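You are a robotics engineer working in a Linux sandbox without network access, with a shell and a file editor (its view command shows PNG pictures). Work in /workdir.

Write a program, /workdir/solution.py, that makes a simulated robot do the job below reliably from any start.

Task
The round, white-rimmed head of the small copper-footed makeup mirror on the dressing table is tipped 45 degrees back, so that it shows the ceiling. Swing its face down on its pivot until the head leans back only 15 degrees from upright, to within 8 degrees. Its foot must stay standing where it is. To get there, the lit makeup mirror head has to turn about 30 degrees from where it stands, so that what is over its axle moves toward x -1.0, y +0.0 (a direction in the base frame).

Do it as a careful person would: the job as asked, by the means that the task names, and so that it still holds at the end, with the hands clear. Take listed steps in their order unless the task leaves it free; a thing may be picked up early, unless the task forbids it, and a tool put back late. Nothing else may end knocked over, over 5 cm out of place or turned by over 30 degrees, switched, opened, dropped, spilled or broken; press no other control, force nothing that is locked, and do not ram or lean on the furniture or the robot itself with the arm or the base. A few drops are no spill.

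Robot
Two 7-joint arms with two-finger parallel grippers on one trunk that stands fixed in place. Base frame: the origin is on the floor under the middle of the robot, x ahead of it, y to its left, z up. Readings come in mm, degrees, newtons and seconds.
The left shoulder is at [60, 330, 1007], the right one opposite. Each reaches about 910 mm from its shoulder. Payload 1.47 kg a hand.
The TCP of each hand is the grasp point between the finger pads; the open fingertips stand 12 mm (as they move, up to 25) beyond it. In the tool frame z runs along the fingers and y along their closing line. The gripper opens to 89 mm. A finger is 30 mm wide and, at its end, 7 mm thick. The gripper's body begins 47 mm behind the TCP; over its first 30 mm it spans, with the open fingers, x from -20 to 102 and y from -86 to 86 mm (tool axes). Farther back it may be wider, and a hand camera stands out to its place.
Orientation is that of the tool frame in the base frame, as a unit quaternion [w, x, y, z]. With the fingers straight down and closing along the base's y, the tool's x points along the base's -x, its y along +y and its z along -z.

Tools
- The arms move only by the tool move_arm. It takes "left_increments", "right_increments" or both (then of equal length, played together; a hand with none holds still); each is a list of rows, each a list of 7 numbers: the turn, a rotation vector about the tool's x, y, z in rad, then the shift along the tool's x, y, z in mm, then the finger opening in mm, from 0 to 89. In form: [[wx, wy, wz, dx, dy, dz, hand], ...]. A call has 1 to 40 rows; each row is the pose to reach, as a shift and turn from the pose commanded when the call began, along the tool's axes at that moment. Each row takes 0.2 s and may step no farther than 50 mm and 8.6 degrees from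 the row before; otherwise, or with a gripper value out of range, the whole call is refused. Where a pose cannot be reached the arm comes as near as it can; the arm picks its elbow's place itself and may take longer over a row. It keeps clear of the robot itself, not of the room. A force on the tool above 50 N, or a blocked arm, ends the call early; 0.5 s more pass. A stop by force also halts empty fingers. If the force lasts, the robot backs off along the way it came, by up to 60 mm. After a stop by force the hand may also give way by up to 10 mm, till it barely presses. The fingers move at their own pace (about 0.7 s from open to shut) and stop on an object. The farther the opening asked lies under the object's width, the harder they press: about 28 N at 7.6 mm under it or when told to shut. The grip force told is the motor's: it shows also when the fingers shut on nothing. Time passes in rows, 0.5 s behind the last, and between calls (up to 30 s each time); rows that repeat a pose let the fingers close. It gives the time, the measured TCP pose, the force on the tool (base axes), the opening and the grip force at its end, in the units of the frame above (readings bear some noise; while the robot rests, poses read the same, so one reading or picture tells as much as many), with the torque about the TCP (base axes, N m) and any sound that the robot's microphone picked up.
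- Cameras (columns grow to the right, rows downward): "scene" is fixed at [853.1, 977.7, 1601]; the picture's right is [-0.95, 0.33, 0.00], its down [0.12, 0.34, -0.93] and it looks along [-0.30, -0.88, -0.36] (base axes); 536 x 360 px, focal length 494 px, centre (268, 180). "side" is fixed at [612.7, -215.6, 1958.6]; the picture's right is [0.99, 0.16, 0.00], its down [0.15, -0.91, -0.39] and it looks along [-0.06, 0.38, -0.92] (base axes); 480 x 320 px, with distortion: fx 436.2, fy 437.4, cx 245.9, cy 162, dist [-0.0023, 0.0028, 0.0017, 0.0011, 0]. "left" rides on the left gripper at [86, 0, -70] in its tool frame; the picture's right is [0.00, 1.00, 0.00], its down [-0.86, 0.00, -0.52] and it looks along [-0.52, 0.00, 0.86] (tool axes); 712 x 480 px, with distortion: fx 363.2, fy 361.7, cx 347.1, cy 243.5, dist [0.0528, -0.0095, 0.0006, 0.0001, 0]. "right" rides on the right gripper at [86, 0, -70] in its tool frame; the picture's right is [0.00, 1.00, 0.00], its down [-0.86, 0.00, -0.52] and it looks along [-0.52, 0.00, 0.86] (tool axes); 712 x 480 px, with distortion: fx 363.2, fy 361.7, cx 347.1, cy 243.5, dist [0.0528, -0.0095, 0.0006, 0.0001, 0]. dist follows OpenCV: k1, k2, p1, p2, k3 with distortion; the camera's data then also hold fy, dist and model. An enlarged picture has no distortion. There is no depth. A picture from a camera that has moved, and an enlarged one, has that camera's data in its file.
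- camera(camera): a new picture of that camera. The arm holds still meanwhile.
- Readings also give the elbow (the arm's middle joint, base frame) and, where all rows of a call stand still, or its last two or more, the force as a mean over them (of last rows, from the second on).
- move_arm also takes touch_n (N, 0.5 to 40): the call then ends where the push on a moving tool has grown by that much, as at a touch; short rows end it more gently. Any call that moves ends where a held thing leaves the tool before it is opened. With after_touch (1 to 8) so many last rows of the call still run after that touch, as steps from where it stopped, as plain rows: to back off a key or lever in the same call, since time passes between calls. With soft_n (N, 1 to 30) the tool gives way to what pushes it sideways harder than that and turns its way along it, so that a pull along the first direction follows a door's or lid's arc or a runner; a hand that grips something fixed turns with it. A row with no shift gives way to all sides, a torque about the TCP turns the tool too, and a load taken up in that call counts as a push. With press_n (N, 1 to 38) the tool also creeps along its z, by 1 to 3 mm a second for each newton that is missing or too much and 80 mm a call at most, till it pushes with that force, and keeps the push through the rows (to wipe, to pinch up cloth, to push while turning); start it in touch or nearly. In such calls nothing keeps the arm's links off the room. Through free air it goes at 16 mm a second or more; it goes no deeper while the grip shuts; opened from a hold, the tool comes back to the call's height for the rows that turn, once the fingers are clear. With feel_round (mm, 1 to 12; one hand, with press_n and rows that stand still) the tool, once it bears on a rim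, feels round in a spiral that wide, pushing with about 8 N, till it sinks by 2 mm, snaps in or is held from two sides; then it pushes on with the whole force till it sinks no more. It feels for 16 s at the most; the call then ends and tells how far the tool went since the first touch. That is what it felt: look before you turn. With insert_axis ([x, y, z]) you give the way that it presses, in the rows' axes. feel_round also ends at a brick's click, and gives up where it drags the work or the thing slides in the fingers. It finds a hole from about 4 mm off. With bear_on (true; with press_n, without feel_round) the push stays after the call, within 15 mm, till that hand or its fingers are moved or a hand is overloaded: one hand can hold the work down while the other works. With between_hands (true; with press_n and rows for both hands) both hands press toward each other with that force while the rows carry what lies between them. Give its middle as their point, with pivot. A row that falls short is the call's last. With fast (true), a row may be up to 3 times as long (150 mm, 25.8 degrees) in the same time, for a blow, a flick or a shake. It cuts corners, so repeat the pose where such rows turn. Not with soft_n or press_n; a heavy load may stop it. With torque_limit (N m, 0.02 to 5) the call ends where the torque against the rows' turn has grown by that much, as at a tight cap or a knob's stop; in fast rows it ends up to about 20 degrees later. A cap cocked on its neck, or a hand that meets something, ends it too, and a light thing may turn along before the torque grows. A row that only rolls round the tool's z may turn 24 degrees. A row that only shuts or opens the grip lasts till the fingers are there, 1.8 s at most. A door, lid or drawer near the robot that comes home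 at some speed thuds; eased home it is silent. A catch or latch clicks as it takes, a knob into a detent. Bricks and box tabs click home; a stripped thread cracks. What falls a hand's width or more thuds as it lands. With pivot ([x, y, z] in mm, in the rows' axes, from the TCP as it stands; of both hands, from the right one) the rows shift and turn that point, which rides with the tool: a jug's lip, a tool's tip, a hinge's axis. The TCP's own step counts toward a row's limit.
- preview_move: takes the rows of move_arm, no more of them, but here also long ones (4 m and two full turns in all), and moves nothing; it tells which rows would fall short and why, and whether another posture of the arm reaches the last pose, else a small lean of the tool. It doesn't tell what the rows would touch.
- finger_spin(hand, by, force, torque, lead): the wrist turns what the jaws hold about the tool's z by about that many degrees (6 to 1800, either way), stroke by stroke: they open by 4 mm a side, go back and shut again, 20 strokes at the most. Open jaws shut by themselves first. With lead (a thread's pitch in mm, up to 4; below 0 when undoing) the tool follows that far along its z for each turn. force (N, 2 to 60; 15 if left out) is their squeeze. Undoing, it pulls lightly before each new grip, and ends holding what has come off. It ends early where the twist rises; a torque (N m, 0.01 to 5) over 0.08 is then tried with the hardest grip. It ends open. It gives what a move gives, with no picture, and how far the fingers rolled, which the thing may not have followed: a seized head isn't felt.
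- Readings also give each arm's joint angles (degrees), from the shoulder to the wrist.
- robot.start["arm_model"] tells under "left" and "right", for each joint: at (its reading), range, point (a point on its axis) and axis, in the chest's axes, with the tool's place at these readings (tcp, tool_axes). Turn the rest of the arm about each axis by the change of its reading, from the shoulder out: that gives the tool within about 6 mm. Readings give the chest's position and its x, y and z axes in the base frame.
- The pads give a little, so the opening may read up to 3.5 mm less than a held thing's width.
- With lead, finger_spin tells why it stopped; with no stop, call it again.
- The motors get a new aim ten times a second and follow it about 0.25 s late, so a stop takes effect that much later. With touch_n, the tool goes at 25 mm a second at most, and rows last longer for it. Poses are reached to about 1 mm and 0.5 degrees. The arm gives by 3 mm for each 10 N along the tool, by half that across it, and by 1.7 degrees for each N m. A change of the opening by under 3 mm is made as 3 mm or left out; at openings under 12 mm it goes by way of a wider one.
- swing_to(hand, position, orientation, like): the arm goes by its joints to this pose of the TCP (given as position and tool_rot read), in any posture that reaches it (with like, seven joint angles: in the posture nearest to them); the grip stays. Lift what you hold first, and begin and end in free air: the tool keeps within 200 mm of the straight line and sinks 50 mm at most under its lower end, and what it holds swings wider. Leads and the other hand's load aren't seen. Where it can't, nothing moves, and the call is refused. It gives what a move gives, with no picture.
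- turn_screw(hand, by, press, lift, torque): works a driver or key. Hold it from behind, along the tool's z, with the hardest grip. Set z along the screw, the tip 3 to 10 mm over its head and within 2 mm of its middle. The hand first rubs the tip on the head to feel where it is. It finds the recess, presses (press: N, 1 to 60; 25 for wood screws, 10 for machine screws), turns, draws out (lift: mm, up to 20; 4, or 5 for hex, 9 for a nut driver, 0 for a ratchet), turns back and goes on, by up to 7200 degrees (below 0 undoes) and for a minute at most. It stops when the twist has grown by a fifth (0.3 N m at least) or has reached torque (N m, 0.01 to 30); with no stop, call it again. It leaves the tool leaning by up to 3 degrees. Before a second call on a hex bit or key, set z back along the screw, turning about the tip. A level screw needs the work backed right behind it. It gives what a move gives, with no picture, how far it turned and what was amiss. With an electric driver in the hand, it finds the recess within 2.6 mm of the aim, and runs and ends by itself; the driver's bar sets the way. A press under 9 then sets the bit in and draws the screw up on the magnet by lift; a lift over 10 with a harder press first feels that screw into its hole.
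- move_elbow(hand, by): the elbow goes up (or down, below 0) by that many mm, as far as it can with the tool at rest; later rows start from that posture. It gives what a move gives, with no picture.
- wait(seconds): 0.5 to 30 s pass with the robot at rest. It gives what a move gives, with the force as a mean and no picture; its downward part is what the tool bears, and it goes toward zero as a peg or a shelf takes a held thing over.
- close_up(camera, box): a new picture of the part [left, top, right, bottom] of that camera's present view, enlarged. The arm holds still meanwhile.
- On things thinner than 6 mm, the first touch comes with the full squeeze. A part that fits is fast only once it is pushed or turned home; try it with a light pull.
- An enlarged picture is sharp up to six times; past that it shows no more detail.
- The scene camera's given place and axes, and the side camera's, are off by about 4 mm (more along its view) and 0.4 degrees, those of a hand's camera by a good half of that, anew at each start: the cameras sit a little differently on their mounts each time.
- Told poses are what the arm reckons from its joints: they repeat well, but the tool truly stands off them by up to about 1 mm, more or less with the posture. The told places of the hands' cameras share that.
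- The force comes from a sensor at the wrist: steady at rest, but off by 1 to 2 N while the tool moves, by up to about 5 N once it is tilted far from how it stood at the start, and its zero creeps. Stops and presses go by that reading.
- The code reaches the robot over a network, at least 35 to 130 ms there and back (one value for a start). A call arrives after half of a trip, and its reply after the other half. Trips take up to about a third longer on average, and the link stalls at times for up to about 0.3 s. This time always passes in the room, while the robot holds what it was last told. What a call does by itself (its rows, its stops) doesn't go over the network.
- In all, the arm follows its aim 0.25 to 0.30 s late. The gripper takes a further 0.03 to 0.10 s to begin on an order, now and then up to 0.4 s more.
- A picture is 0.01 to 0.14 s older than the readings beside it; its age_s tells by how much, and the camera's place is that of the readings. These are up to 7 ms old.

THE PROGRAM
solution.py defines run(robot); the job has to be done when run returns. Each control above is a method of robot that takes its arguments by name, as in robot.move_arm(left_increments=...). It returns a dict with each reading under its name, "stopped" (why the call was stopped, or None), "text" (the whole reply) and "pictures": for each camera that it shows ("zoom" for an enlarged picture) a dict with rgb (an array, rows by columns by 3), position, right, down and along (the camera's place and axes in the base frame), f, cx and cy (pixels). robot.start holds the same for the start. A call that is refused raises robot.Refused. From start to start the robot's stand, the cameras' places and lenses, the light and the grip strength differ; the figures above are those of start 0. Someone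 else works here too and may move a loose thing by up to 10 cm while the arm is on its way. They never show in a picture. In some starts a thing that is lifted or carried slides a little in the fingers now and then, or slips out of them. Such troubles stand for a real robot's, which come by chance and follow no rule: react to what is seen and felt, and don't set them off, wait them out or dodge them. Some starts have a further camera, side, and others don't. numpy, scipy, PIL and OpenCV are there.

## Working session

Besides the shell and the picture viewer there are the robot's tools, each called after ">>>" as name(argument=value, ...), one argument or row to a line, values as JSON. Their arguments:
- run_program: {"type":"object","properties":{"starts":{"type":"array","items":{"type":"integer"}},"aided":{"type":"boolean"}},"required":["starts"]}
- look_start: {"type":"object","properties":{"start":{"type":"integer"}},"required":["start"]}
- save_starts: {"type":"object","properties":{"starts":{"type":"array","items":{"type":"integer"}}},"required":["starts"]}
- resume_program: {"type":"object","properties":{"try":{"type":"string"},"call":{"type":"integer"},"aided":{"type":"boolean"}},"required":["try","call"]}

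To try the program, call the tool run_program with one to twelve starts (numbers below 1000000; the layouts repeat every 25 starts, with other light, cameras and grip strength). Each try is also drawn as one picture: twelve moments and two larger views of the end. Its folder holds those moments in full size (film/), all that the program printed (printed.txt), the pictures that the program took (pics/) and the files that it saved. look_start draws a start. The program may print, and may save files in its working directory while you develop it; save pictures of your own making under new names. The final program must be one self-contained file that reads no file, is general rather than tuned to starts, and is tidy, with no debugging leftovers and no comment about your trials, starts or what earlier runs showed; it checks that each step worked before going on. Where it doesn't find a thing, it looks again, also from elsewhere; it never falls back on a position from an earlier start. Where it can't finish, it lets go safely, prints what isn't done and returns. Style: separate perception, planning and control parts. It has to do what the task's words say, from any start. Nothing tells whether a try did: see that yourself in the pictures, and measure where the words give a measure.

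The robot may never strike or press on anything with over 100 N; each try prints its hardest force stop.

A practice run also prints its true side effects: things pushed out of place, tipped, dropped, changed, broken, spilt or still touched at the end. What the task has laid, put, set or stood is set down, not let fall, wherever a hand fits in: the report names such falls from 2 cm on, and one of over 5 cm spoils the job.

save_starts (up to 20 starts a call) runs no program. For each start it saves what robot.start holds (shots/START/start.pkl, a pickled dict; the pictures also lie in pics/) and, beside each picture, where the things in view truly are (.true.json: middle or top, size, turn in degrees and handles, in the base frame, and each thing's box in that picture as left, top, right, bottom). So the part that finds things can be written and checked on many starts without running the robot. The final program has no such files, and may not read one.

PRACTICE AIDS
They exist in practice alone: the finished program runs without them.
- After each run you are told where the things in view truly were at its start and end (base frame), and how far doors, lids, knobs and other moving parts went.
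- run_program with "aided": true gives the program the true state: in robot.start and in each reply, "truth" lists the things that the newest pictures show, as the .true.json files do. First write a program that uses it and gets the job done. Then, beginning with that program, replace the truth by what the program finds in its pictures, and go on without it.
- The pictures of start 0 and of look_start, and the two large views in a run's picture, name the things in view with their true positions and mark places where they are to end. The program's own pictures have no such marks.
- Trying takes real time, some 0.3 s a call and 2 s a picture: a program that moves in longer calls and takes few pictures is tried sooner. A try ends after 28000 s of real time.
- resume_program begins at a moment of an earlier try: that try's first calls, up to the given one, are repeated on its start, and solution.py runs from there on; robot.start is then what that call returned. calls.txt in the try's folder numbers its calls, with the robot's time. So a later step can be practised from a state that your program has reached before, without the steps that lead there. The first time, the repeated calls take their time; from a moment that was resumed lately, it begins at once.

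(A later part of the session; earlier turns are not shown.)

>>> run_program(
  starts=[101,202,303,1004,2505,3106,7007,15008,27309,50010,123411,987612],
)

```text
start 101: the program ran to its end; ended at 57 s after 40 calls; force stops 0; side effects: none; picture: runs/018_start101/film.png
truly, at the start (base frame, mm): lit makeup mirror head middle [760.0, 10.0, 1114.0], turned to 45.0 degrees (shut -5.0, open 45.0)
truly, at the end (base frame, mm): lit makeup mirror head middle [755.0, 11.0, 1112.0], turned to 14.4 degrees (shut -5.0, open 45.0); ring dish middle [720.0, 190.0, 869.0], turned -90.0 degrees; hot roller middle [770.0, -250.0, 893.0], turned -90.0 degrees; gold ring middle [740.0, 270.0, 863.0], turned -90.0 degrees; white swatch tile middle [760.0, -180.0, 864.0], turned -94.0 degrees; hot roller middle [790.0, -310.0, 893.0], turned -90.0 degrees; lit makeup mirror dimmer middle [730.0, 10.0, 896.0], turned to 0.0 degrees (shut 0.0, open 180.0)
truly, parts that move: lit makeup mirror head turns from -5 (shut) to 45 (open) degrees: 45 at the start, 14.4 to 45 on the way, 14.4 at the end; lit makeup mirror dimmer turns from 0 (shut) to 180 (open) degrees: 0 at the start, 0 to 0 on the way, 0 at the end; ultrasonic bath start key slides from 0 (shut) to 3 (open) mm: -0 at the start, -0 to -0 on the way, -0 at the end; ultrasonic bath lid turns from 0 (shut) to 105 (open) degrees: -0 at the start, -0 to -0 on the way, -0 at the end; blusher compact lid turns from 0 (shut) to 125 (open) degrees: -0 at the start, -0 to -0 on the way, -0 at the end
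Done: the head was last measured leaning back 14.3 degrees (asked: 15), its stand 1 mm from where it stood.

start 202: the program ran to its end; ended at 58 s after 41 calls; force stops 0; side effects: none; picture: runs/018_start202/film.png
truly, at the start (base frame, mm): lit makeup mirror head middle [760.0, 60.0, 1114.0], turned to 45.0 degrees (shut -5.0, open 45.0)
truly, at the end (base frame, mm): lit makeup mirror head middle [756.0, 61.0, 1112.0], turned to 14.6 degrees (shut -5.0, open 45.0); hot roller middle [770.0, -200.0, 893.0], turned -90.0 degrees; ring dish middle [720.0, 240.0, 869.0], turned -90.0 degrees; gold ring middle [740.0, 320.0, 863.0], turned -90.0 degrees; white swatch tile middle [760.0, -130.0, 864.0], turned -94.0 degrees; hot roller middle [790.0, -260.0, 893.0], turned -90.0 degrees; lit makeup mirror dimmer middle [730.0, 61.0, 896.0], turned to 0.0 degrees (shut 0.0, open 180.0)
truly, parts that move: lit makeup mirror head turns from -5 (shut) to 45 (open) degrees: 45 at the start, 14.6 to 45 on the way, 14.6 at the end; lit makeup mirror dimmer turns from 0 (shut) to 180 (open) degrees: 0 at the start, 0 to 0 on the way, 0 at the end; ultrasonic bath start key slides from 0 (shut) to 3 (open) mm: -0 at the start, -0 to -0 on the way, -0 at the end; ultrasonic bath lid turns from 0 (shut) to 105 (open) degrees: -0 at the start, -0 to -0 on the way, -0 at the end; blusher compact lid turns from 0 (shut) to 125 (open) degrees: -0 at the start, -0 to -0 on the way, -0 at the end
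Done: the head was last measured leaning back 14.8 degrees (asked: 15), its stand 2 mm from where it stood.

start 303: the program ran to its end; ended at 55 s after 38 calls; force stops 0; side effects: none; picture: runs/018_start303/film.png
truly, at the start (base frame, mm): lit makeup mirror head middle [760.0, 110.0, 1114.0], turned to 45.0 degrees (shut -5.0, open 45.0)
truly, at the end (base frame, mm): lit makeup mirror head middle [755.0, 110.0, 1112.0], turned to 14.7 degrees (shut -5.0, open 45.0); ring dish middle [720.0, 290.0, 869.0], turned -90.0 degrees; hot roller middle [770.0, -150.0, 893.0], turned -90.0 degrees; gold ring middle [740.0, 370.0, 863.0], turned -90.0 degrees; white swatch tile middle [760.0, -80.0, 864.0], turned -94.0 degrees; lit makeup mirror dimmer middle [730.0, 110.0, 896.0], turned to 0.0 degrees (shut 0.0, open 180.0); hot roller middle [790.0, -210.0, 893.0], turned -90.0 degrees
truly, parts that move: lit makeup mirror head turns from -5 (shut) to 45 (open) degrees: 45 at the start, 14.7 to 45 on the way, 14.7 at the end; lit makeup mirror dimmer turns from 0 (shut) to 180 (open) degrees: 0 at the start, 0 to 0 on the way, 0 at the end; ultrasonic bath start key slides from 0 (shut) to 3 (open) mm: -0 at the start, -0 to -0 on the way, -0 at the end; ultrasonic bath lid turns from 0 (shut) to 105 (open) degrees: -0 at the start, -0 to -0 on the way, -0 at the end; blusher compact lid turns from 0 (shut) to 125 (open) degrees: -0 at the start, -0 to -0 on the way, -0 at the end
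Done: the head was last measured leaning back 14.5 degrees (asked: 15), its stand 2 mm from where it stood.

start 1004: the program ran to its end; ended at 57 s after 39 calls; force stops 0; side effects: none; picture: runs/018_start1004/film.png
truly, at the start (base frame, mm): lit makeup mirror head middle [760.0, 10.0, 1114.0], turned to 45.0 degrees (shut -5.0, open 45.0)
truly, at the end (base frame, mm): lit makeup mirror head middle [755.0, 10.0, 1112.0], turned to 15.0 degrees (shut -5.0, open 45.0); ring dish middle [720.0, 190.0, 869.0], turned -90.0 degrees; hot roller middle [770.0, -250.0, 893.0], turned -90.0 degrees; gold ring middle [740.0, 270.0, 863.0], turned -90.0 degrees; white swatch tile middle [760.0, -180.0, 864.0], turned -94.0 degrees; hot roller middle [790.0, -310.0, 893.0], turned -90.0 degrees; lit makeup mirror dimmer middle [730.0, 10.0, 896.0], turned to 0.0 degrees (shut 0.0, open 180.0)
truly, parts that move: lit makeup mirror head turns from -5 (shut) to 45 (open) degrees: 45 at the start, 15 to 45 on the way, 15 at the end; lit makeup mirror dimmer turns from 0 (shut) to 180 (open) degrees: 0 at the start, 0 to 0 on the way, 0 at the end; ultrasonic bath lid turns from 0 (shut) to 105 (open) degrees: -0 at the start, -0 to -0 on the way, -0 at the end; blusher compact lid turns from 0 (shut) to 125 (open) degrees: -0 at the start, -0 to -0 on the way, -0 at the end
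Done: the head was last measured leaning back 15.0 degrees (asked: 15), its stand 2 mm from where it stood.

start 2505: the program ran to its end; ended at 57 s after 38 calls; force stops 0; side effects: none; picture: runs/018_start2505/film.png
truly, at the start (base frame, mm): lit makeup mirror head middle [760.0, 60.0, 1114.0], turned to 45.0 degrees (shut -5.0, open 45.0)
truly, at the end (base frame, mm): lit makeup mirror head middle [756.0, 61.0, 1112.0], turned to 15.2 degrees (shut -5.0, open 45.0); ring dish middle [720.0, 240.0, 869.0], turned -90.0 degrees; hot roller middle [770.0, -200.0, 893.0], turned -90.0 degrees; gold ring middle [740.0, 320.0, 863.0], turned -90.0 degrees; white swatch tile middle [760.0, -130.0, 864.0], turned -94.0 degrees; hot roller middle [790.0, -260.0, 893.0], turned -90.0 degrees; lit makeup mirror dimmer middle [730.0, 61.0, 896.0], turned to 0.0 degrees (shut 0.0, open 180.0)
truly, parts that move: lit makeup mirror head turns from -5 (shut) to 45 (open) degrees: 45 at the start, 15.2 to 45 on the way, 15.2 at the end; lit makeup mirror dimmer turns from 0 (shut) to 180 (open) degrees: 0 at the start, 0 to 0 on the way, 0 at the end; ultrasonic bath lid turns from 0 (shut) to 105 (open) degrees: -0 at the start, -0 to -0 on the way, -0 at the end; blusher compact lid turns from 0 (shut) to 125 (open) degrees: -0 at the start, -0 to -0 on the way, -0 at the end
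Done: the head was last measured leaning back 15.3 degrees (asked: 15), its stand 2 mm from where it stood.

start 3106: the program ran to its end; ended at 55 s after 39 calls; force stops 0; side effects: none; picture: runs/018_start3106/film.png
truly, at the start (base frame, mm): lit makeup mirror head middle [760.0, 110.0, 1114.0], turned to 45.0 degrees (shut -5.0, open 45.0)
truly, at the end (base frame, mm): lit makeup mirror head middle [756.0, 111.0, 1112.0], turned to 14.7 degrees (shut -5.0, open 45.0); ring dish middle [720.0, 290.0, 869.0], turned -90.0 degrees; hot roller middle [770.0, -150.0, 893.0], turned -90.0 degrees; gold ring middle [740.0, 370.0, 863.0], turned -90.0 degrees; white swatch tile middle [760.0, -80.0, 864.0], turned -94.0 degrees; hot roller middle [790.0, -210.0, 893.0], turned -90.0 degrees; lit makeup mirror dimmer middle [730.0, 111.0, 896.0], turned to 0.0 degrees (shut 0.0, open 180.0)
truly, parts that move: lit makeup mirror head turns from -5 (shut) to 45 (open) degrees: 45 at the start, 14.7 to 45 on the way, 14.7 at the end; lit makeup mirror dimmer turns from 0 (shut) to 180 (open) degrees: 0 at the start, 0 to 0 on the way, 0 at the end; ultrasonic bath lid turns from 0 (shut) to 105 (open) degrees: -0 at the start, -0 to -0 on the way, -0 at the end; blusher compact lid turns from 0 (shut) to 125 (open) degrees: -0 at the start, -0 to -0 on the way, -0 at the end
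Done: the head was last measured leaning back 14.7 degrees (asked: 15), its stand 1 mm from where it stood.

start 7007: the program ran to its end; ended at 54 s after 38 calls; force stops 0; side effects: none; picture: runs/018_start7007/film.png
truly, at the start (base frame, mm): lit makeup mirror head middle [760.0, 10.0, 1114.0], turned to 45.0 degrees (shut -5.0, open 45.0)
truly, at the end (base frame, mm): lit makeup mirror head middle [756.0, 11.0, 1112.0], turned to 15.4 degrees (shut -5.0, open 45.0); ring dish middle [720.0, 190.0, 869.0], turned -90.0 degrees; hot roller middle [770.0, -250.0, 893.0], turned -90.0 degrees; gold ring middle [740.0, 270.0, 863.0], turned -90.0 degrees; white swatch tile middle [760.0, -180.0, 864.0], turned -94.0 degrees; hot roller middle [790.0, -310.0, 893.0], turned -90.0 degrees; lit makeup mirror dimmer middle [730.0, 11.0, 896.0], turned to 0.0 degrees (shut 0.0, open 180.0)
truly, parts that move: lit makeup mirror head turns from -5 (shut) to 45 (open) degrees: 45 at the start, 15.4 to 45 on the way, 15.4 at the end; lit makeup mirror dimmer turns from 0 (shut) to 180 (open) degrees: 0 at the start, 0 to 0 on the way, 0 at the end; ultrasonic bath lid turns from 0 (shut) to 105 (open) degrees: -0 at the start, -0 to -0 on the way, -0 at the end; blusher compact lid turns from 0 (shut) to 125 (open) degrees: -0 at the start, -0 to -0 on the way, -0 at the end
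Done: the head was last measured leaning back 15.6 degrees (asked: 15), its stand 2 mm from where it stood.

start 15008: the program ran to its end; ended at 56 s after 40 calls; force stops 0; side effects: none; picture: runs/018_start15008/film.png
truly, at the start (base frame, mm): lit makeup mirror head middle [760.0, 60.0, 1114.0], turned to 45.0 degrees (shut -5.0, open 45.0)
truly, at the end (base frame, mm): lit makeup mirror head middle [755.0, 60.0, 1112.0], turned to 15.2 degrees (shut -5.0, open 45.0); ring dish middle [720.0, 240.0, 869.0], turned -90.0 degrees; hot roller middle [770.0, -200.0, 893.0], turned -90.0 degrees; gold ring middle [740.0, 320.0, 863.0], turned -90.0 degrees; white swatch tile middle [760.0, -130.0, 864.0], turned -94.0 degrees; hot roller middle [790.0, -260.0, 893.0], turned -90.0 degrees; lit makeup mirror dimmer middle [730.0, 60.0, 896.0], turned to 0.0 degrees (shut 0.0, open 180.0)
truly, parts that move: lit makeup mirror head turns from -5 (shut) to 45 (open) degrees: 45 at the start, 15.2 to 45 on the way, 15.2 at the end; lit makeup mirror dimmer turns from 0 (shut) to 180 (open) degrees: 0 at the start, 0 to 0 on the way, 0 at the end; ultrasonic bath start key slides from 0 (shut) to 3 (open) mm: -0 at the start, -0 to -0 on the way, -0 at the end; ultrasonic bath lid turns from 0 (shut) to 105 (open) degrees: -0 at the start, -0 to -0 on the way, -0 at the end; blusher compact lid turns from 0 (shut) to 125 (open) degrees: -0 at the start, -0 to -0 on the way, -0 at the end
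Done: the head was last measured leaning back 15.2 degrees (asked: 15), its stand 1 mm from where it stood.

start 27309: the program ran to its end; ended at 55 s after 38 calls; force stops 0; side effects: none; picture: runs/018_start27309/film.png
truly, at the start (base frame, mm): lit makeup mirror head middle [760.0, 110.0, 1114.0], turned to 45.0 degrees (shut -5.0, open 45.0)
truly, at the end (base frame, mm): lit makeup mirror head middle [756.0, 111.0, 1112.0], turned to 15.4 degrees (shut -5.0, open 45.0); ring dish middle [720.0, 290.0, 869.0], turned -90.0 degrees; hot roller middle [770.0, -150.0, 893.0], turned -90.0 degrees; gold ring middle [740.0, 370.0, 863.0], turned -90.0 degrees; white swatch tile middle [760.0, -80.0, 864.0], turned -94.0 degrees; hot roller middle [790.0, -210.0, 893.0], turned -90.0 degrees; lit makeup mirror dimmer middle [730.0, 110.0, 896.0], turned to 0.0 degrees (shut 0.0, open 180.0)
truly, parts that move: lit makeup mirror head turns from -5 (shut) to 45 (open) degrees: 45 at the start, 15.4 to 45 on the way, 15.4 at the end; lit makeup mirror dimmer turns from 0 (shut) to 180 (open) degrees: 0 at the start, 0 to 0 on the way, 0 at the end; ultrasonic bath start key slides from 0 (shut) to 3 (open) mm: -0 at the start, -0 to -0 on the way, -0 at the end; ultrasonic bath lid turns from 0 (shut) to 105 (open) degrees: -0 at the start, -0 to -0 on the way, -0 at the end; blusher compact lid turns from 0 (shut) to 125 (open) degrees: -0 at the start, -0 to -0 on the way, -0 at the end
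Done: the head was last measured leaning back 15.6 degrees (asked: 15), its stand 2 mm from where it stood.

start 50010: the program ran to its end; ended at 61 s after 40 calls; force stops 0; side effects: none; picture: runs/018_start50010/film.png
truly, at the start (base frame, mm): lit makeup mirror head middle [760.0, 10.0, 1114.0], turned to 45.0 degrees (shut -5.0, open 45.0)
truly, at the end (base frame, mm): lit makeup mirror head middle [755.0, 11.0, 1112.0], turned to 15.3 degrees (shut -5.0, open 45.0); ring dish middle [720.0, 190.0, 869.0], turned -90.0 degrees; hot roller middle [770.0, -250.0, 893.0], turned -90.0 degrees; gold ring middle [740.0, 270.0, 863.0], turned -90.0 degrees; white swatch tile middle [760.0, -180.0, 864.0], turned -94.0 degrees; hot roller middle [790.0, -310.0, 893.0], turned -90.0 degrees; lit makeup mirror dimmer middle [730.0, 10.0, 896.0], turned to 0.0 degrees (shut 0.0, open 180.0)
truly, parts that move: lit makeup mirror head turns from -5 (shut) to 45 (open) degrees: 45 at the start, 15.3 to 45 on the way, 15.3 at the end; lit makeup mirror dimmer turns from 0 (shut) to 180 (open) degrees: 0 at the start, 0 to 0 on the way, 0 at the end; ultrasonic bath lid turns from 0 (shut) to 105 (open) degrees: -0 at the start, -0 to -0 on the way, -0 at the end; blusher compact lid turns from 0 (shut) to 125 (open) degrees: -0 at the start, -0 to -0 on the way, -0 at the end; makeup drawer slides from 0 (shut) to 434 (open) mm: 0 at the start, 0 to 0 on the way, 0 at the end
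Done: the head was last measured leaning back 15.3 degrees (asked: 15), its stand 2 mm from where it stood.

start 123411: the program ran to its end; ended at 55 s after 39 calls; force stops 0; side effects: none; picture: runs/018_start123411/film.png
truly, at the start (base frame, mm): lit makeup mirror head middle [760.0, 60.0, 1114.0], turned to 45.0 degrees (shut -5.0, open 45.0)
truly, at the end (base frame, mm): lit makeup mirror head middle [755.0, 61.0, 1112.0], turned to 15.1 degrees (shut -5.0, open 45.0); ring dish middle [720.0, 240.0, 869.0], turned -90.0 degrees; hot roller middle [770.0, -200.0, 893.0], turned -90.0 degrees; gold ring middle [740.0, 320.0, 863.0], turned -90.0 degrees; white swatch tile middle [760.0, -130.0, 864.0], turned -94.0 degrees; lit makeup mirror dimmer middle [730.0, 60.0, 896.0], turned to 0.0 degrees (shut 0.0, open 180.0); hot roller middle [790.0, -260.0, 893.0], turned -90.0 degrees
truly, parts that move: lit makeup mirror head turns from -5 (shut) to 45 (open) degrees: 45 at the start, 15.1 to 45 on the way, 15.1 at the end; lit makeup mirror dimmer turns from 0 (shut) to 180 (open) degrees: 0 at the start, 0 to 0 on the way, 0 at the end; ultrasonic bath lid turns from 0 (shut) to 105 (open) degrees: -0 at the start, -0 to -0 on the way, -0 at the end; blusher compact lid turns from 0 (shut) to 125 (open) degrees: -0 at the start, -0 to -0 on the way, -0 at the end
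Done: the head was last measured leaning back 15.1 degrees (asked: 15), its stand 2 mm from where it stood.

start 987612: the program ran to its end; ended at 55 s after 38 calls; force stops 0; side effects: none; picture: runs/018_start987612/film.png
truly, at the start (base frame, mm): lit makeup mirror head middle [760.0, 110.0, 1114.0], turned to 45.0 degrees (shut -5.0, open 45.0)
truly, at the end (base frame, mm): lit makeup mirror head middle [756.0, 110.0, 1112.0], turned to 15.1 degrees (shut -5.0, open 45.0); ring dish middle [720.0, 290.0, 869.0], turned -90.0 degrees; hot roller middle [770.0, -150.0, 893.0], turned -90.0 degrees; gold ring middle [740.0, 370.0, 863.0], turned -90.0 degrees; white swatch tile middle [760.0, -80.0, 864.0], turned -94.0 degrees; hot roller middle [790.0, -210.0, 893.0], turned -90.0 degrees; lit makeup mirror dimmer middle [730.0, 110.0, 896.0], turned to 0.0 degrees (shut 0.0, open 180.0)
truly, parts that move: lit makeup mirror head turns from -5 (shut) to 45 (open) degrees: 45 at the start, 15.1 to 45 on the way, 15.1 at the end; lit makeup mirror dimmer turns from 0 (shut) to 180 (open) degrees: 0 at the start, 0 to 0 on the way, 0 at the end; ultrasonic bath lid turns from 0 (shut) to 105 (open) degrees: -0 at the start, -0 to -0 on the way, -0 at the end; blusher compact lid turns from 0 (shut) to 125 (open) degrees: -0 at the start, -0 to -0 on the way, -0 at the end
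Done: the head was last measured leaning back 15.1 degrees (asked: 15), its stand 2 mm from where it stood.
```

View /workdir/runs/018_start50010/film.png

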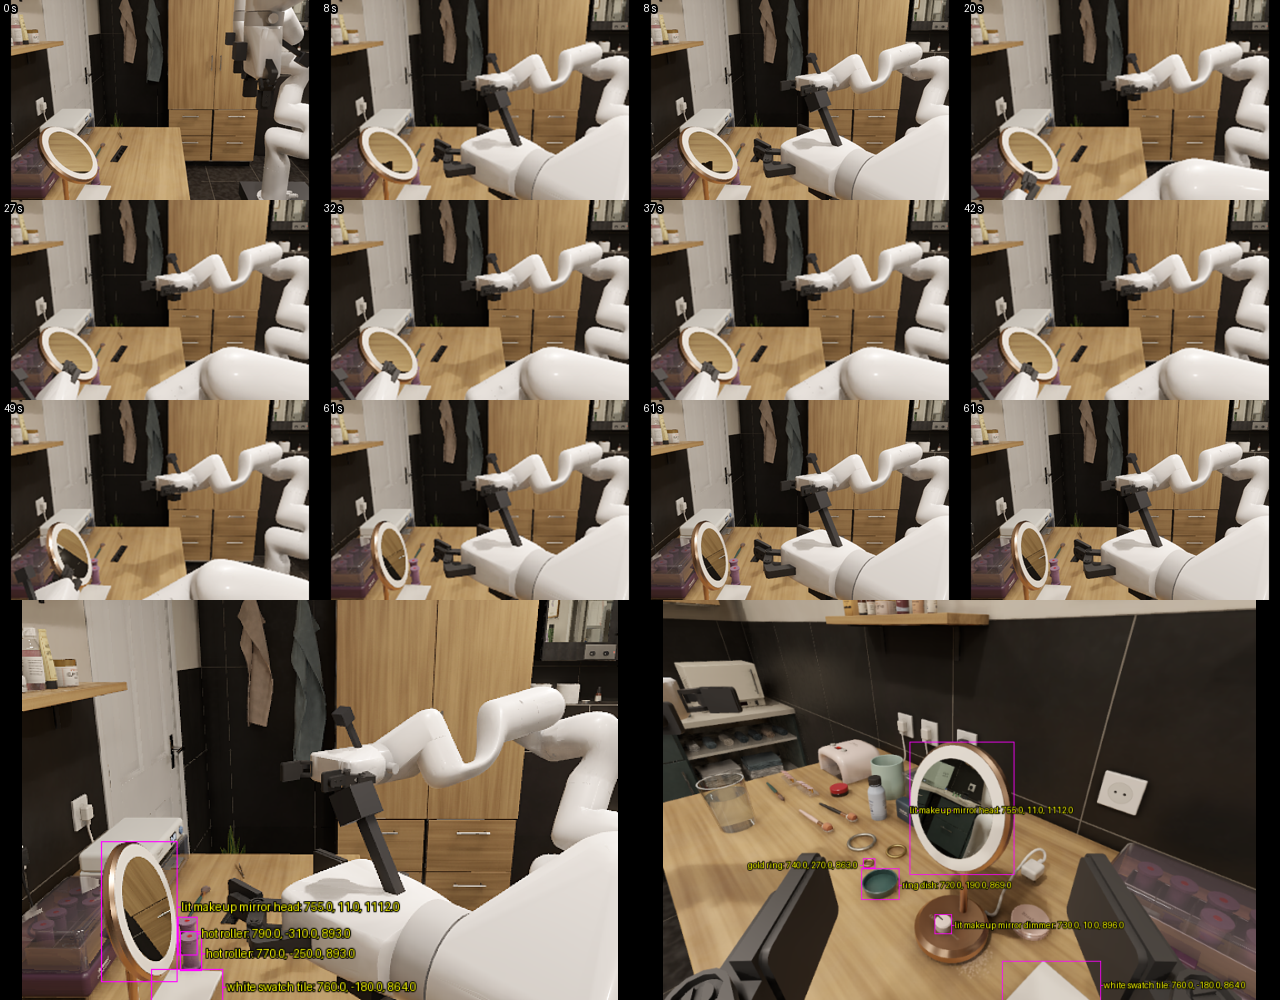

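>>> run_program(
  starts=[38,64,590,841,1267,4393,8819,33345,76571,250047,600073,777774],
)

```text
start 38: the program ran to its end; ended at 54 s after 39 calls; force stops 0; side effects: none; picture: runs/019_start38/film.png
truly, at the start (base frame, mm): lit makeup mirror head middle [760.0, 10.0, 1114.0], turned to 45.0 degrees (shut -5.0, open 45.0)
truly, at the end (base frame, mm): lit makeup mirror head middle [755.0, 10.0, 1112.0], turned to 14.8 degrees (shut -5.0, open 45.0); ring dish middle [720.0, 190.0, 869.0], turned -90.0 degrees; hot roller middle [770.0, -250.0, 893.0], turned -90.0 degrees; gold ring middle [740.0, 270.0, 863.0], turned -90.0 degrees; white swatch tile middle [760.0, -180.0, 864.0], turned -94.0 degrees; lit makeup mirror dimmer middle [730.0, 10.0, 896.0], turned to 0.0 degrees (shut 0.0, open 180.0); hot roller middle [790.0, -310.0, 893.0], turned -90.0 degrees
truly, parts that move: lit makeup mirror head turns from -5 (shut) to 45 (open) degrees: 45 at the start, 14.8 to 45 on the way, 14.8 at the end; lit makeup mirror dimmer turns from 0 (shut) to 180 (open) degrees: 0 at the start, 0 to 0 on the way, 0 at the end; ultrasonic bath lid turns from 0 (shut) to 105 (open) degrees: -0 at the start, -0 to -0 on the way, -0 at the end; blusher compact lid turns from 0 (shut) to 125 (open) degrees: -0 at the start, -0 to -0 on the way, -0 at the end
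Done: the head was last measured leaning back 14.9 degrees (asked: 15), its stand 2 mm from where it stood.

start 64: the program ran to its end; ended at 53 s after 41 calls; force stops 0; side effects: none; picture: runs/019_start64/film.png
truly, at the start (base frame, mm): lit makeup mirror head middle [760.0, 60.0, 1114.0], turned to 45.0 degrees (shut -5.0, open 45.0)
truly, at the end (base frame, mm): lit makeup mirror head middle [755.0, 61.0, 1112.0], turned to 14.3 degrees (shut -5.0, open 45.0); ring dish middle [720.0, 240.0, 869.0], turned -90.0 degrees; hot roller middle [770.0, -200.0, 893.0], turned -90.0 degrees; gold ring middle [740.0, 320.0, 863.0], turned -90.0 degrees; white swatch tile middle [760.0, -130.0, 864.0], turned -94.0 degrees; hot roller middle [790.0, -260.0, 893.0], turned -90.0 degrees; lit makeup mirror dimmer middle [730.0, 61.0, 896.0], turned to 0.0 degrees (shut 0.0, open 180.0)
truly, parts that move: lit makeup mirror head turns from -5 (shut) to 45 (open) degrees: 45 at the start, 14.3 to 45 on the way, 14.3 at the end; lit makeup mirror dimmer turns from 0 (shut) to 180 (open) degrees: 0 at the start, 0 to 0 on the way, 0 at the end; ultrasonic bath start key slides from 0 (shut) to 3 (open) mm: -0 at the start, -0 to -0 on the way, -0 at the end; ultrasonic bath lid turns from 0 (shut) to 105 (open) degrees: -0 at the start, -0 to -0 on the way, -0 at the end; blusher compact lid turns from 0 (shut) to 125 (open) degrees: -0 at the start, -0 to -0 on the way, -0 at the end
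Done: the head was last measured leaning back 14.5 degrees (asked: 15), its stand 2 mm from where it stood.

start 590: the program ran to its end; ended at 53 s after 38 calls; force stops 0; side effects: none; picture: runs/019_start590/film.png
truly, at the start (base frame, mm): lit makeup mirror head middle [760.0, 10.0, 1114.0], turned to 45.0 degrees (shut -5.0, open 45.0)
truly, at the end (base frame, mm): lit makeup mirror head middle [756.0, 11.0, 1112.0], turned to 14.9 degrees (shut -5.0, open 45.0); ring dish middle [720.0, 190.0, 869.0], turned -90.0 degrees; hot roller middle [770.0, -250.0, 893.0], turned -90.0 degrees; gold ring middle [740.0, 270.0, 863.0], turned -90.0 degrees; white swatch tile middle [760.0, -180.0, 864.0], turned -94.0 degrees; hot roller middle [790.0, -310.0, 893.0], turned -90.0 degrees; lit makeup mirror dimmer middle [730.0, 11.0, 896.0], turned to 0.0 degrees (shut 0.0, open 180.0)
truly, parts that move: lit makeup mirror head turns from -5 (shut) to 45 (open) degrees: 45 at the start, 14.9 to 45 on the way, 14.9 at the end; lit makeup mirror dimmer turns from 0 (shut) to 180 (open) degrees: 0 at the start, 0 to 0 on the way, 0 at the end; ultrasonic bath start key slides from 0 (shut) to 3 (open) mm: -0 at the start, -0 to -0 on the way, -0 at the end; ultrasonic bath lid turns from 0 (shut) to 105 (open) degrees: -0 at the start, -0 to -0 on the way, -0 at the end; blusher compact lid turns from 0 (shut) to 125 (open) degrees: -0 at the start, -0 to -0 on the way, -0 at the end
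Done: the head was last measured leaning back 14.8 degrees (asked: 15), its stand 2 mm from where it stood.

start 841: the program ran to its end; ended at 53 s after 39 calls; force stops 0; side effects: none; picture: runs/019_start841/film.png
truly, at the start (base frame, mm): lit makeup mirror head middle [760.0, 60.0, 1114.0], turned to 45.0 degrees (shut -5.0, open 45.0)
truly, at the end (base frame, mm): lit makeup mirror head middle [755.0, 60.0, 1112.0], turned to 15.1 degrees (shut -5.0, open 45.0); hot roller middle [770.0, -200.0, 893.0], turned -90.0 degrees; ring dish middle [720.0, 240.0, 869.0], turned -90.0 degrees; gold ring middle [740.0, 320.0, 863.0], turned -90.0 degrees; white swatch tile middle [760.0, -130.0, 864.0], turned -94.0 degrees; hot roller middle [790.0, -260.0, 893.0], turned -90.0 degrees; lit makeup mirror dimmer middle [730.0, 60.0, 896.0], turned to 0.0 degrees (shut 0.0, open 180.0)
truly, parts that move: lit makeup mirror head turns from -5 (shut) to 45 (open) degrees: 45 at the start, 15.1 to 45 on the way, 15.1 at the end; lit makeup mirror dimmer turns from 0 (shut) to 180 (open) degrees: 0 at the start, 0 to 0 on the way, 0 at the end; ultrasonic bath start key slides from 0 (shut) to 3 (open) mm: -0 at the start, -0 to -0 on the way, -0 at the end; ultrasonic bath lid turns from 0 (shut) to 105 (open) degrees: -0 at the start, -0 to -0 on the way, -0 at the end; blusher compact lid turns from 0 (shut) to 125 (open) degrees: -0 at the start, -0 to -0 on the way, -0 at the end
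Done: the head was last measured leaning back 15.0 degrees (asked: 15), its stand 1 mm from where it stood.

start 1267: the program ran to its end; ended at 56 s after 39 calls; force stops 0; side effects: none; picture: runs/019_start1267/film.png
truly, at the start (base frame, mm): lit makeup mirror head middle [760.0, 10.0, 1114.0], turned to 45.0 degrees (shut -5.0, open 45.0)
truly, at the end (base frame, mm): lit makeup mirror head middle [755.0, 10.0, 1112.0], turned to 15.1 degrees (shut -5.0, open 45.0); ring dish middle [720.0, 190.0, 869.0], turned -90.0 degrees; hot roller middle [770.0, -250.0, 893.0], turned -90.0 degrees; gold ring middle [740.0, 270.0, 863.0], turned -90.0 degrees; white swatch tile middle [760.0, -180.0, 864.0], turned -94.0 degrees; hot roller middle [790.0, -310.0, 893.0], turned -90.0 degrees; lit makeup mirror dimmer middle [730.0, 10.0, 896.0], turned to 0.0 degrees (shut 0.0, open 180.0)
truly, parts that move: lit makeup mirror head turns from -5 (shut) to 45 (open) degrees: 45 at the start, 15.1 to 45 on the way, 15.1 at the end; lit makeup mirror dimmer turns from 0 (shut) to 180 (open) degrees: 0 at the start, 0 to 0 on the way, 0 at the end; ultrasonic bath start key slides from 0 (shut) to 3 (open) mm: -0 at the start, -0 to -0 on the way, -0 at the end; ultrasonic bath lid turns from 0 (shut) to 105 (open) degrees: -0 at the start, -0 to -0 on the way, -0 at the end; blusher compact lid turns from 0 (shut) to 125 (open) degrees: -0 at the start, -0 to -0 on the way, -0 at the end
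Done: the head was last measured leaning back 15.0 degrees (asked: 15), its stand 2 mm from where it stood.

start 4393: the program ran to its end; ended at 55 s after 39 calls; force stops 0; side effects: none; picture: runs/019_start4393/film.png
truly, at the start (base frame, mm): lit makeup mirror head middle [760.0, 60.0, 1114.0], turned to 45.0 degrees (shut -5.0, open 45.0)
truly, at the end (base frame, mm): lit makeup mirror head middle [755.0, 61.0, 1112.0], turned to 15.3 degrees (shut -5.0, open 45.0); ring dish middle [720.0, 240.0, 869.0], turned -90.0 degrees; hot roller middle [770.0, -200.0, 893.0], turned -90.0 degrees; gold ring middle [740.0, 320.0, 863.0], turned -90.0 degrees; white swatch tile middle [760.0, -130.0, 864.0], turned -94.0 degrees; hot roller middle [790.0, -260.0, 893.0], turned -90.0 degrees; lit makeup mirror dimmer middle [730.0, 61.0, 896.0], turned to 0.0 degrees (shut 0.0, open 180.0)
truly, parts that move: lit makeup mirror head turns from -5 (shut) to 45 (open) degrees: 45 at the start, 15.3 to 45 on the way, 15.3 at the end; lit makeup mirror dimmer turns from 0 (shut) to 180 (open) degrees: 0 at the start, 0 to 0 on the way, 0 at the end; ultrasonic bath lid turns from 0 (shut) to 105 (open) degrees: -0 at the start, -0 to -0 on the way, -0 at the end; blusher compact lid turns from 0 (shut) to 125 (open) degrees: -0 at the start, -0 to -0 on the way, -0 at the end
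Done: the head was last measured leaning back 15.3 degrees (asked: 15), its stand 2 mm from where it stood.

start 8819: the program ran to its end; ended at 58 s after 40 calls; force stops 0; side effects: none; picture: runs/019_start8819/film.png
truly, at the start (base frame, mm): lit makeup mirror head middle [760.0, 10.0, 1114.0], turned to 45.0 degrees (shut -5.0, open 45.0)
truly, at the end (base frame, mm): lit makeup mirror head middle [756.0, 11.0, 1112.0], turned to 15.2 degrees (shut -5.0, open 45.0); ring dish middle [720.0, 190.0, 869.0], turned -90.0 degrees; hot roller middle [770.0, -250.0, 893.0], turned -90.0 degrees; gold ring middle [740.0, 270.0, 863.0], turned -90.0 degrees; white swatch tile middle [760.0, -180.0, 864.0], turned -94.0 degrees; hot roller middle [790.0, -310.0, 893.0], turned -90.0 degrees; lit makeup mirror dimmer middle [730.0, 10.0, 896.0], turned to 0.0 degrees (shut 0.0, open 180.0)
truly, parts that move: lit makeup mirror head turns from -5 (shut) to 45 (open) degrees: 45 at the start, 15.2 to 45 on the way, 15.2 at the end; lit makeup mirror dimmer turns from 0 (shut) to 180 (open) degrees: 0 at the start, 0 to 0 on the way, 0 at the end; ultrasonic bath start key slides from 0 (shut) to 3 (open) mm: -0 at the start, -0 to -0 on the way, -0 at the end; ultrasonic bath lid turns from 0 (shut) to 105 (open) degrees: -0 at the start, -0 to -0 on the way, -0 at the end; blusher compact lid turns from 0 (shut) to 125 (open) degrees: -0 at the start, -0 to -0 on the way, -0 at the end; makeup drawer slides from 0 (shut) to 434 (open) mm: 0 at the start, 0 to 0 on the way, 0 at the end
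Done: the head was last measured leaning back 15.2 degrees (asked: 15), its stand 1 mm from where it stood.

start 33345: the program ran to its end; ended at 55 s after 40 calls; force stops 0; side effects: none; picture: runs/019_start33345/film.png
truly, at the start (base frame, mm): lit makeup mirror head middle [760.0, 60.0, 1114.0], turned to 45.0 degrees (shut -5.0, open 45.0)
truly, at the end (base frame, mm): lit makeup mirror head middle [755.0, 61.0, 1112.0], turned to 14.9 degrees (shut -5.0, open 45.0); ring dish middle [720.0, 240.0, 869.0], turned -90.0 degrees; hot roller middle [770.0, -200.0, 893.0], turned -90.0 degrees; gold ring middle [740.0, 320.0, 863.0], turned -90.0 degrees; white swatch tile middle [760.0, -130.0, 864.0], turned -94.0 degrees; lit makeup mirror dimmer middle [730.0, 60.0, 896.0], turned to 0.0 degrees (shut 0.0, open 180.0); hot roller middle [790.0, -260.0, 893.0], turned -90.0 degrees
truly, parts that move: lit makeup mirror head turns from -5 (shut) to 45 (open) degrees: 45 at the start, 14.9 to 45 on the way, 14.9 at the end; lit makeup mirror dimmer turns from 0 (shut) to 180 (open) degrees: 0 at the start, 0 to 0 on the way, 0 at the end; ultrasonic bath start key slides from 0 (shut) to 3 (open) mm: -0 at the start, -0 to -0 on the way, -0 at the end; ultrasonic bath lid turns from 0 (shut) to 105 (open) degrees: -0 at the start, -0 to -0 on the way, -0 at the end; blusher compact lid turns from 0 (shut) to 125 (open) degrees: -0 at the start, -0 to -0 on the way, -0 at the end
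Done: the head was last measured leaning back 14.9 degrees (asked: 15), its stand 2 mm from where it stood.

start 76571: the program ran to its end; ended at 56 s after 39 calls; force stops 0; side effects: none; picture: runs/019_start76571/film.png
truly, at the start (base frame, mm): lit makeup mirror head middle [760.0, 60.0, 1114.0], turned to 45.0 degrees (shut -5.0, open 45.0)
truly, at the end (base frame, mm): lit makeup mirror head middle [756.0, 60.0, 1112.0], turned to 14.8 degrees (shut -5.0, open 45.0); ring dish middle [720.0, 240.0, 869.0], turned -90.0 degrees; hot roller middle [770.0, -200.0, 893.0], turned -90.0 degrees; gold ring middle [740.0, 320.0, 863.0], turned -90.0 degrees; white swatch tile middle [760.0, -130.0, 864.0], turned -94.0 degrees; hot roller middle [790.0, -260.0, 893.0], turned -90.0 degrees; lit makeup mirror dimmer middle [730.0, 60.0, 896.0], turned to 0.0 degrees (shut 0.0, open 180.0)
truly, parts that move: lit makeup mirror head turns from -5 (shut) to 45 (open) degrees: 45 at the start, 14.8 to 45 on the way, 14.8 at the end; lit makeup mirror dimmer turns from 0 (shut) to 180 (open) degrees: 0 at the start, 0 to 0 on the way, 0 at the end; ultrasonic bath start key slides from 0 (shut) to 3 (open) mm: -0 at the start, -0 to -0 on the way, -0 at the end; ultrasonic bath lid turns from 0 (shut) to 105 (open) degrees: -0 at the start, -0 to -0 on the way, -0 at the end; blusher compact lid turns from 0 (shut) to 125 (open) degrees: -0 at the start, -0 to -0 on the way, -0 at the end
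Done: the head was last measured leaning back 14.5 degrees (asked: 15), its stand 2 mm from where it stood.

start 250047: the program ran to its end; ended at 57 s after 38 calls; force stops 0; side effects: none; picture: runs/019_start250047/film.png
truly, at the start (base frame, mm): lit makeup mirror head middle [760.0, 60.0, 1114.0], turned to 45.0 degrees (shut -5.0, open 45.0)
truly, at the end (base frame, mm): lit makeup mirror head middle [756.0, 60.0, 1112.0], turned to 14.8 degrees (shut -5.0, open 45.0); ring dish middle [720.0, 240.0, 869.0], turned -90.0 degrees; hot roller middle [770.0, -200.0, 893.0], turned -90.0 degrees; gold ring middle [740.0, 320.0, 863.0], turned -90.0 degrees; white swatch tile middle [760.0, -130.0, 864.0], turned -94.0 degrees; hot roller middle [790.0, -260.0, 893.0], turned -90.0 degrees; lit makeup mirror dimmer middle [730.0, 60.0, 896.0], turned to 0.0 degrees (shut 0.0, open 180.0)
truly, parts that move: lit makeup mirror head turns from -5 (shut) to 45 (open) degrees: 45 at the start, 14.8 to 45 on the way, 14.8 at the end; lit makeup mirror dimmer turns from 0 (shut) to 180 (open) degrees: 0 at the start, 0 to 0 on the way, 0 at the end; ultrasonic bath lid turns from 0 (shut) to 105 (open) degrees: -0 at the start, -0 to -0 on the way, -0 at the end; blusher compact lid turns from 0 (shut) to 125 (open) degrees: -0 at the start, -0 to -0 on the way, -0 at the end
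Done: the head was last measured leaning back 14.7 degrees (asked: 15), its stand 2 mm from where it stood.

start 600073: the program ran to its end; ended at 55 s after 38 calls; force stops 0; side effects: none; picture: runs/019_start600073/film.png
truly, at the start (base frame, mm): lit makeup mirror head middle [760.0, 60.0, 1114.0], turned to 45.0 degrees (shut -5.0, open 45.0)
truly, at the end (base frame, mm): lit makeup mirror head middle [756.0, 60.0, 1112.0], turned to 15.0 degrees (shut -5.0, open 45.0); ring dish middle [720.0, 240.0, 869.0], turned -90.0 degrees; hot roller middle [770.0, -200.0, 893.0], turned -90.0 degrees; gold ring middle [740.0, 320.0, 863.0], turned -90.0 degrees; white swatch tile middle [760.0, -130.0, 864.0], turned -94.0 degrees; hot roller middle [790.0, -260.0, 893.0], turned -90.0 degrees; lit makeup mirror dimmer middle [730.0, 60.0, 896.0], turned to 0.0 degrees (shut 0.0, open 180.0)
truly, parts that move: lit makeup mirror head turns from -5 (shut) to 45 (open) degrees: 45 at the start, 15 to 45 on the way, 15 at the end; lit makeup mirror dimmer turns from 0 (shut) to 180 (open) degrees: 0 at the start, 0 to 0 on the way, 0 at the end; ultrasonic bath start key slides from 0 (shut) to 3 (open) mm: -0 at the start, -0 to -0 on the way, -0 at the end; ultrasonic bath lid turns from 0 (shut) to 105 (open) degrees: -0 at the start, -0 to -0 on the way, -0 at the end; blusher compact lid turns from 0 (shut) to 125 (open) degrees: -0 at the start, -0 to -0 on the way, -0 at the end
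Done: the head was last measured leaning back 15.1 degrees (asked: 15), its stand 1 mm from where it stood.

start 777774: the program ran to its end; ended at 56 s after 39 calls; force stops 0; side effects: none; picture: runs/019_start777774/film.png
truly, at the start (base frame, mm): lit makeup mirror head middle [760.0, 60.0, 1114.0], turned to 45.0 degrees (shut -5.0, open 45.0)
truly, at the end (base frame, mm): lit makeup mirror head middle [756.0, 60.0, 1112.0], turned to 15.0 degrees (shut -5.0, open 45.0); ring dish middle [720.0, 240.0, 869.0], turned -90.0 degrees; hot roller middle [770.0, -200.0, 893.0], turned -90.0 degrees; gold ring middle [740.0, 320.0, 863.0], turned -90.0 degrees; white swatch tile middle [760.0, -130.0, 864.0], turned -94.0 degrees; hot roller middle [790.0, -260.0, 893.0], turned -90.0 degrees; lit makeup mirror dimmer middle [730.0, 60.0, 896.0], turned to 0.0 degrees (shut 0.0, open 180.0)
truly, parts that move: lit makeup mirror head turns from -5 (shut) to 45 (open) degrees: 45 at the start, 15 to 45 on the way, 15 at the end; lit makeup mirror dimmer turns from 0 (shut) to 180 (open) degrees: 0 at the start, 0 to 0 on the way, 0 at the end; ultrasonic bath start key slides from 0 (shut) to 3 (open) mm: -0 at the start, -0 to -0 on the way, -0 at the end; ultrasonic bath lid turns from 0 (shut) to 105 (open) degrees: -0 at the start, -0 to -0 on the way, -0 at the end; blusher compact lid turns from 0 (shut) to 125 (open) degrees: -0 at the start, -0 to -0 on the way, -0 at the end
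Done: the head was last measured leaning back 15.0 degrees (asked: 15), its stand 1 mm from where it stood.
```

```bash
cd /workdir && cmp solution.py runs/019_start777774/solution.py && cmp solution.py runs/018_start101/solution.py && echo same && tail -16 solution.py && grep -c Setback runs/01[89]_*/printed.txt | grep -v ':0'
```

```text
same

def run(robot):
    job = Job(robot)
    for attempts_left in range(ATTEMPTS, -1, -1):
        try:
            job.measure()
            if job.lean_error() < AIMED_LEAN_ERROR or not attempts_left:
                break
            job.tilt()
        except (Setback, robot.Refused) as trouble:
            print(f"Setback: {trouble}.")
            job.setbacks += 1
        except DeadEnd as trouble:
            print(f"Stopped: {trouble}.")
            break
    job.report()
```

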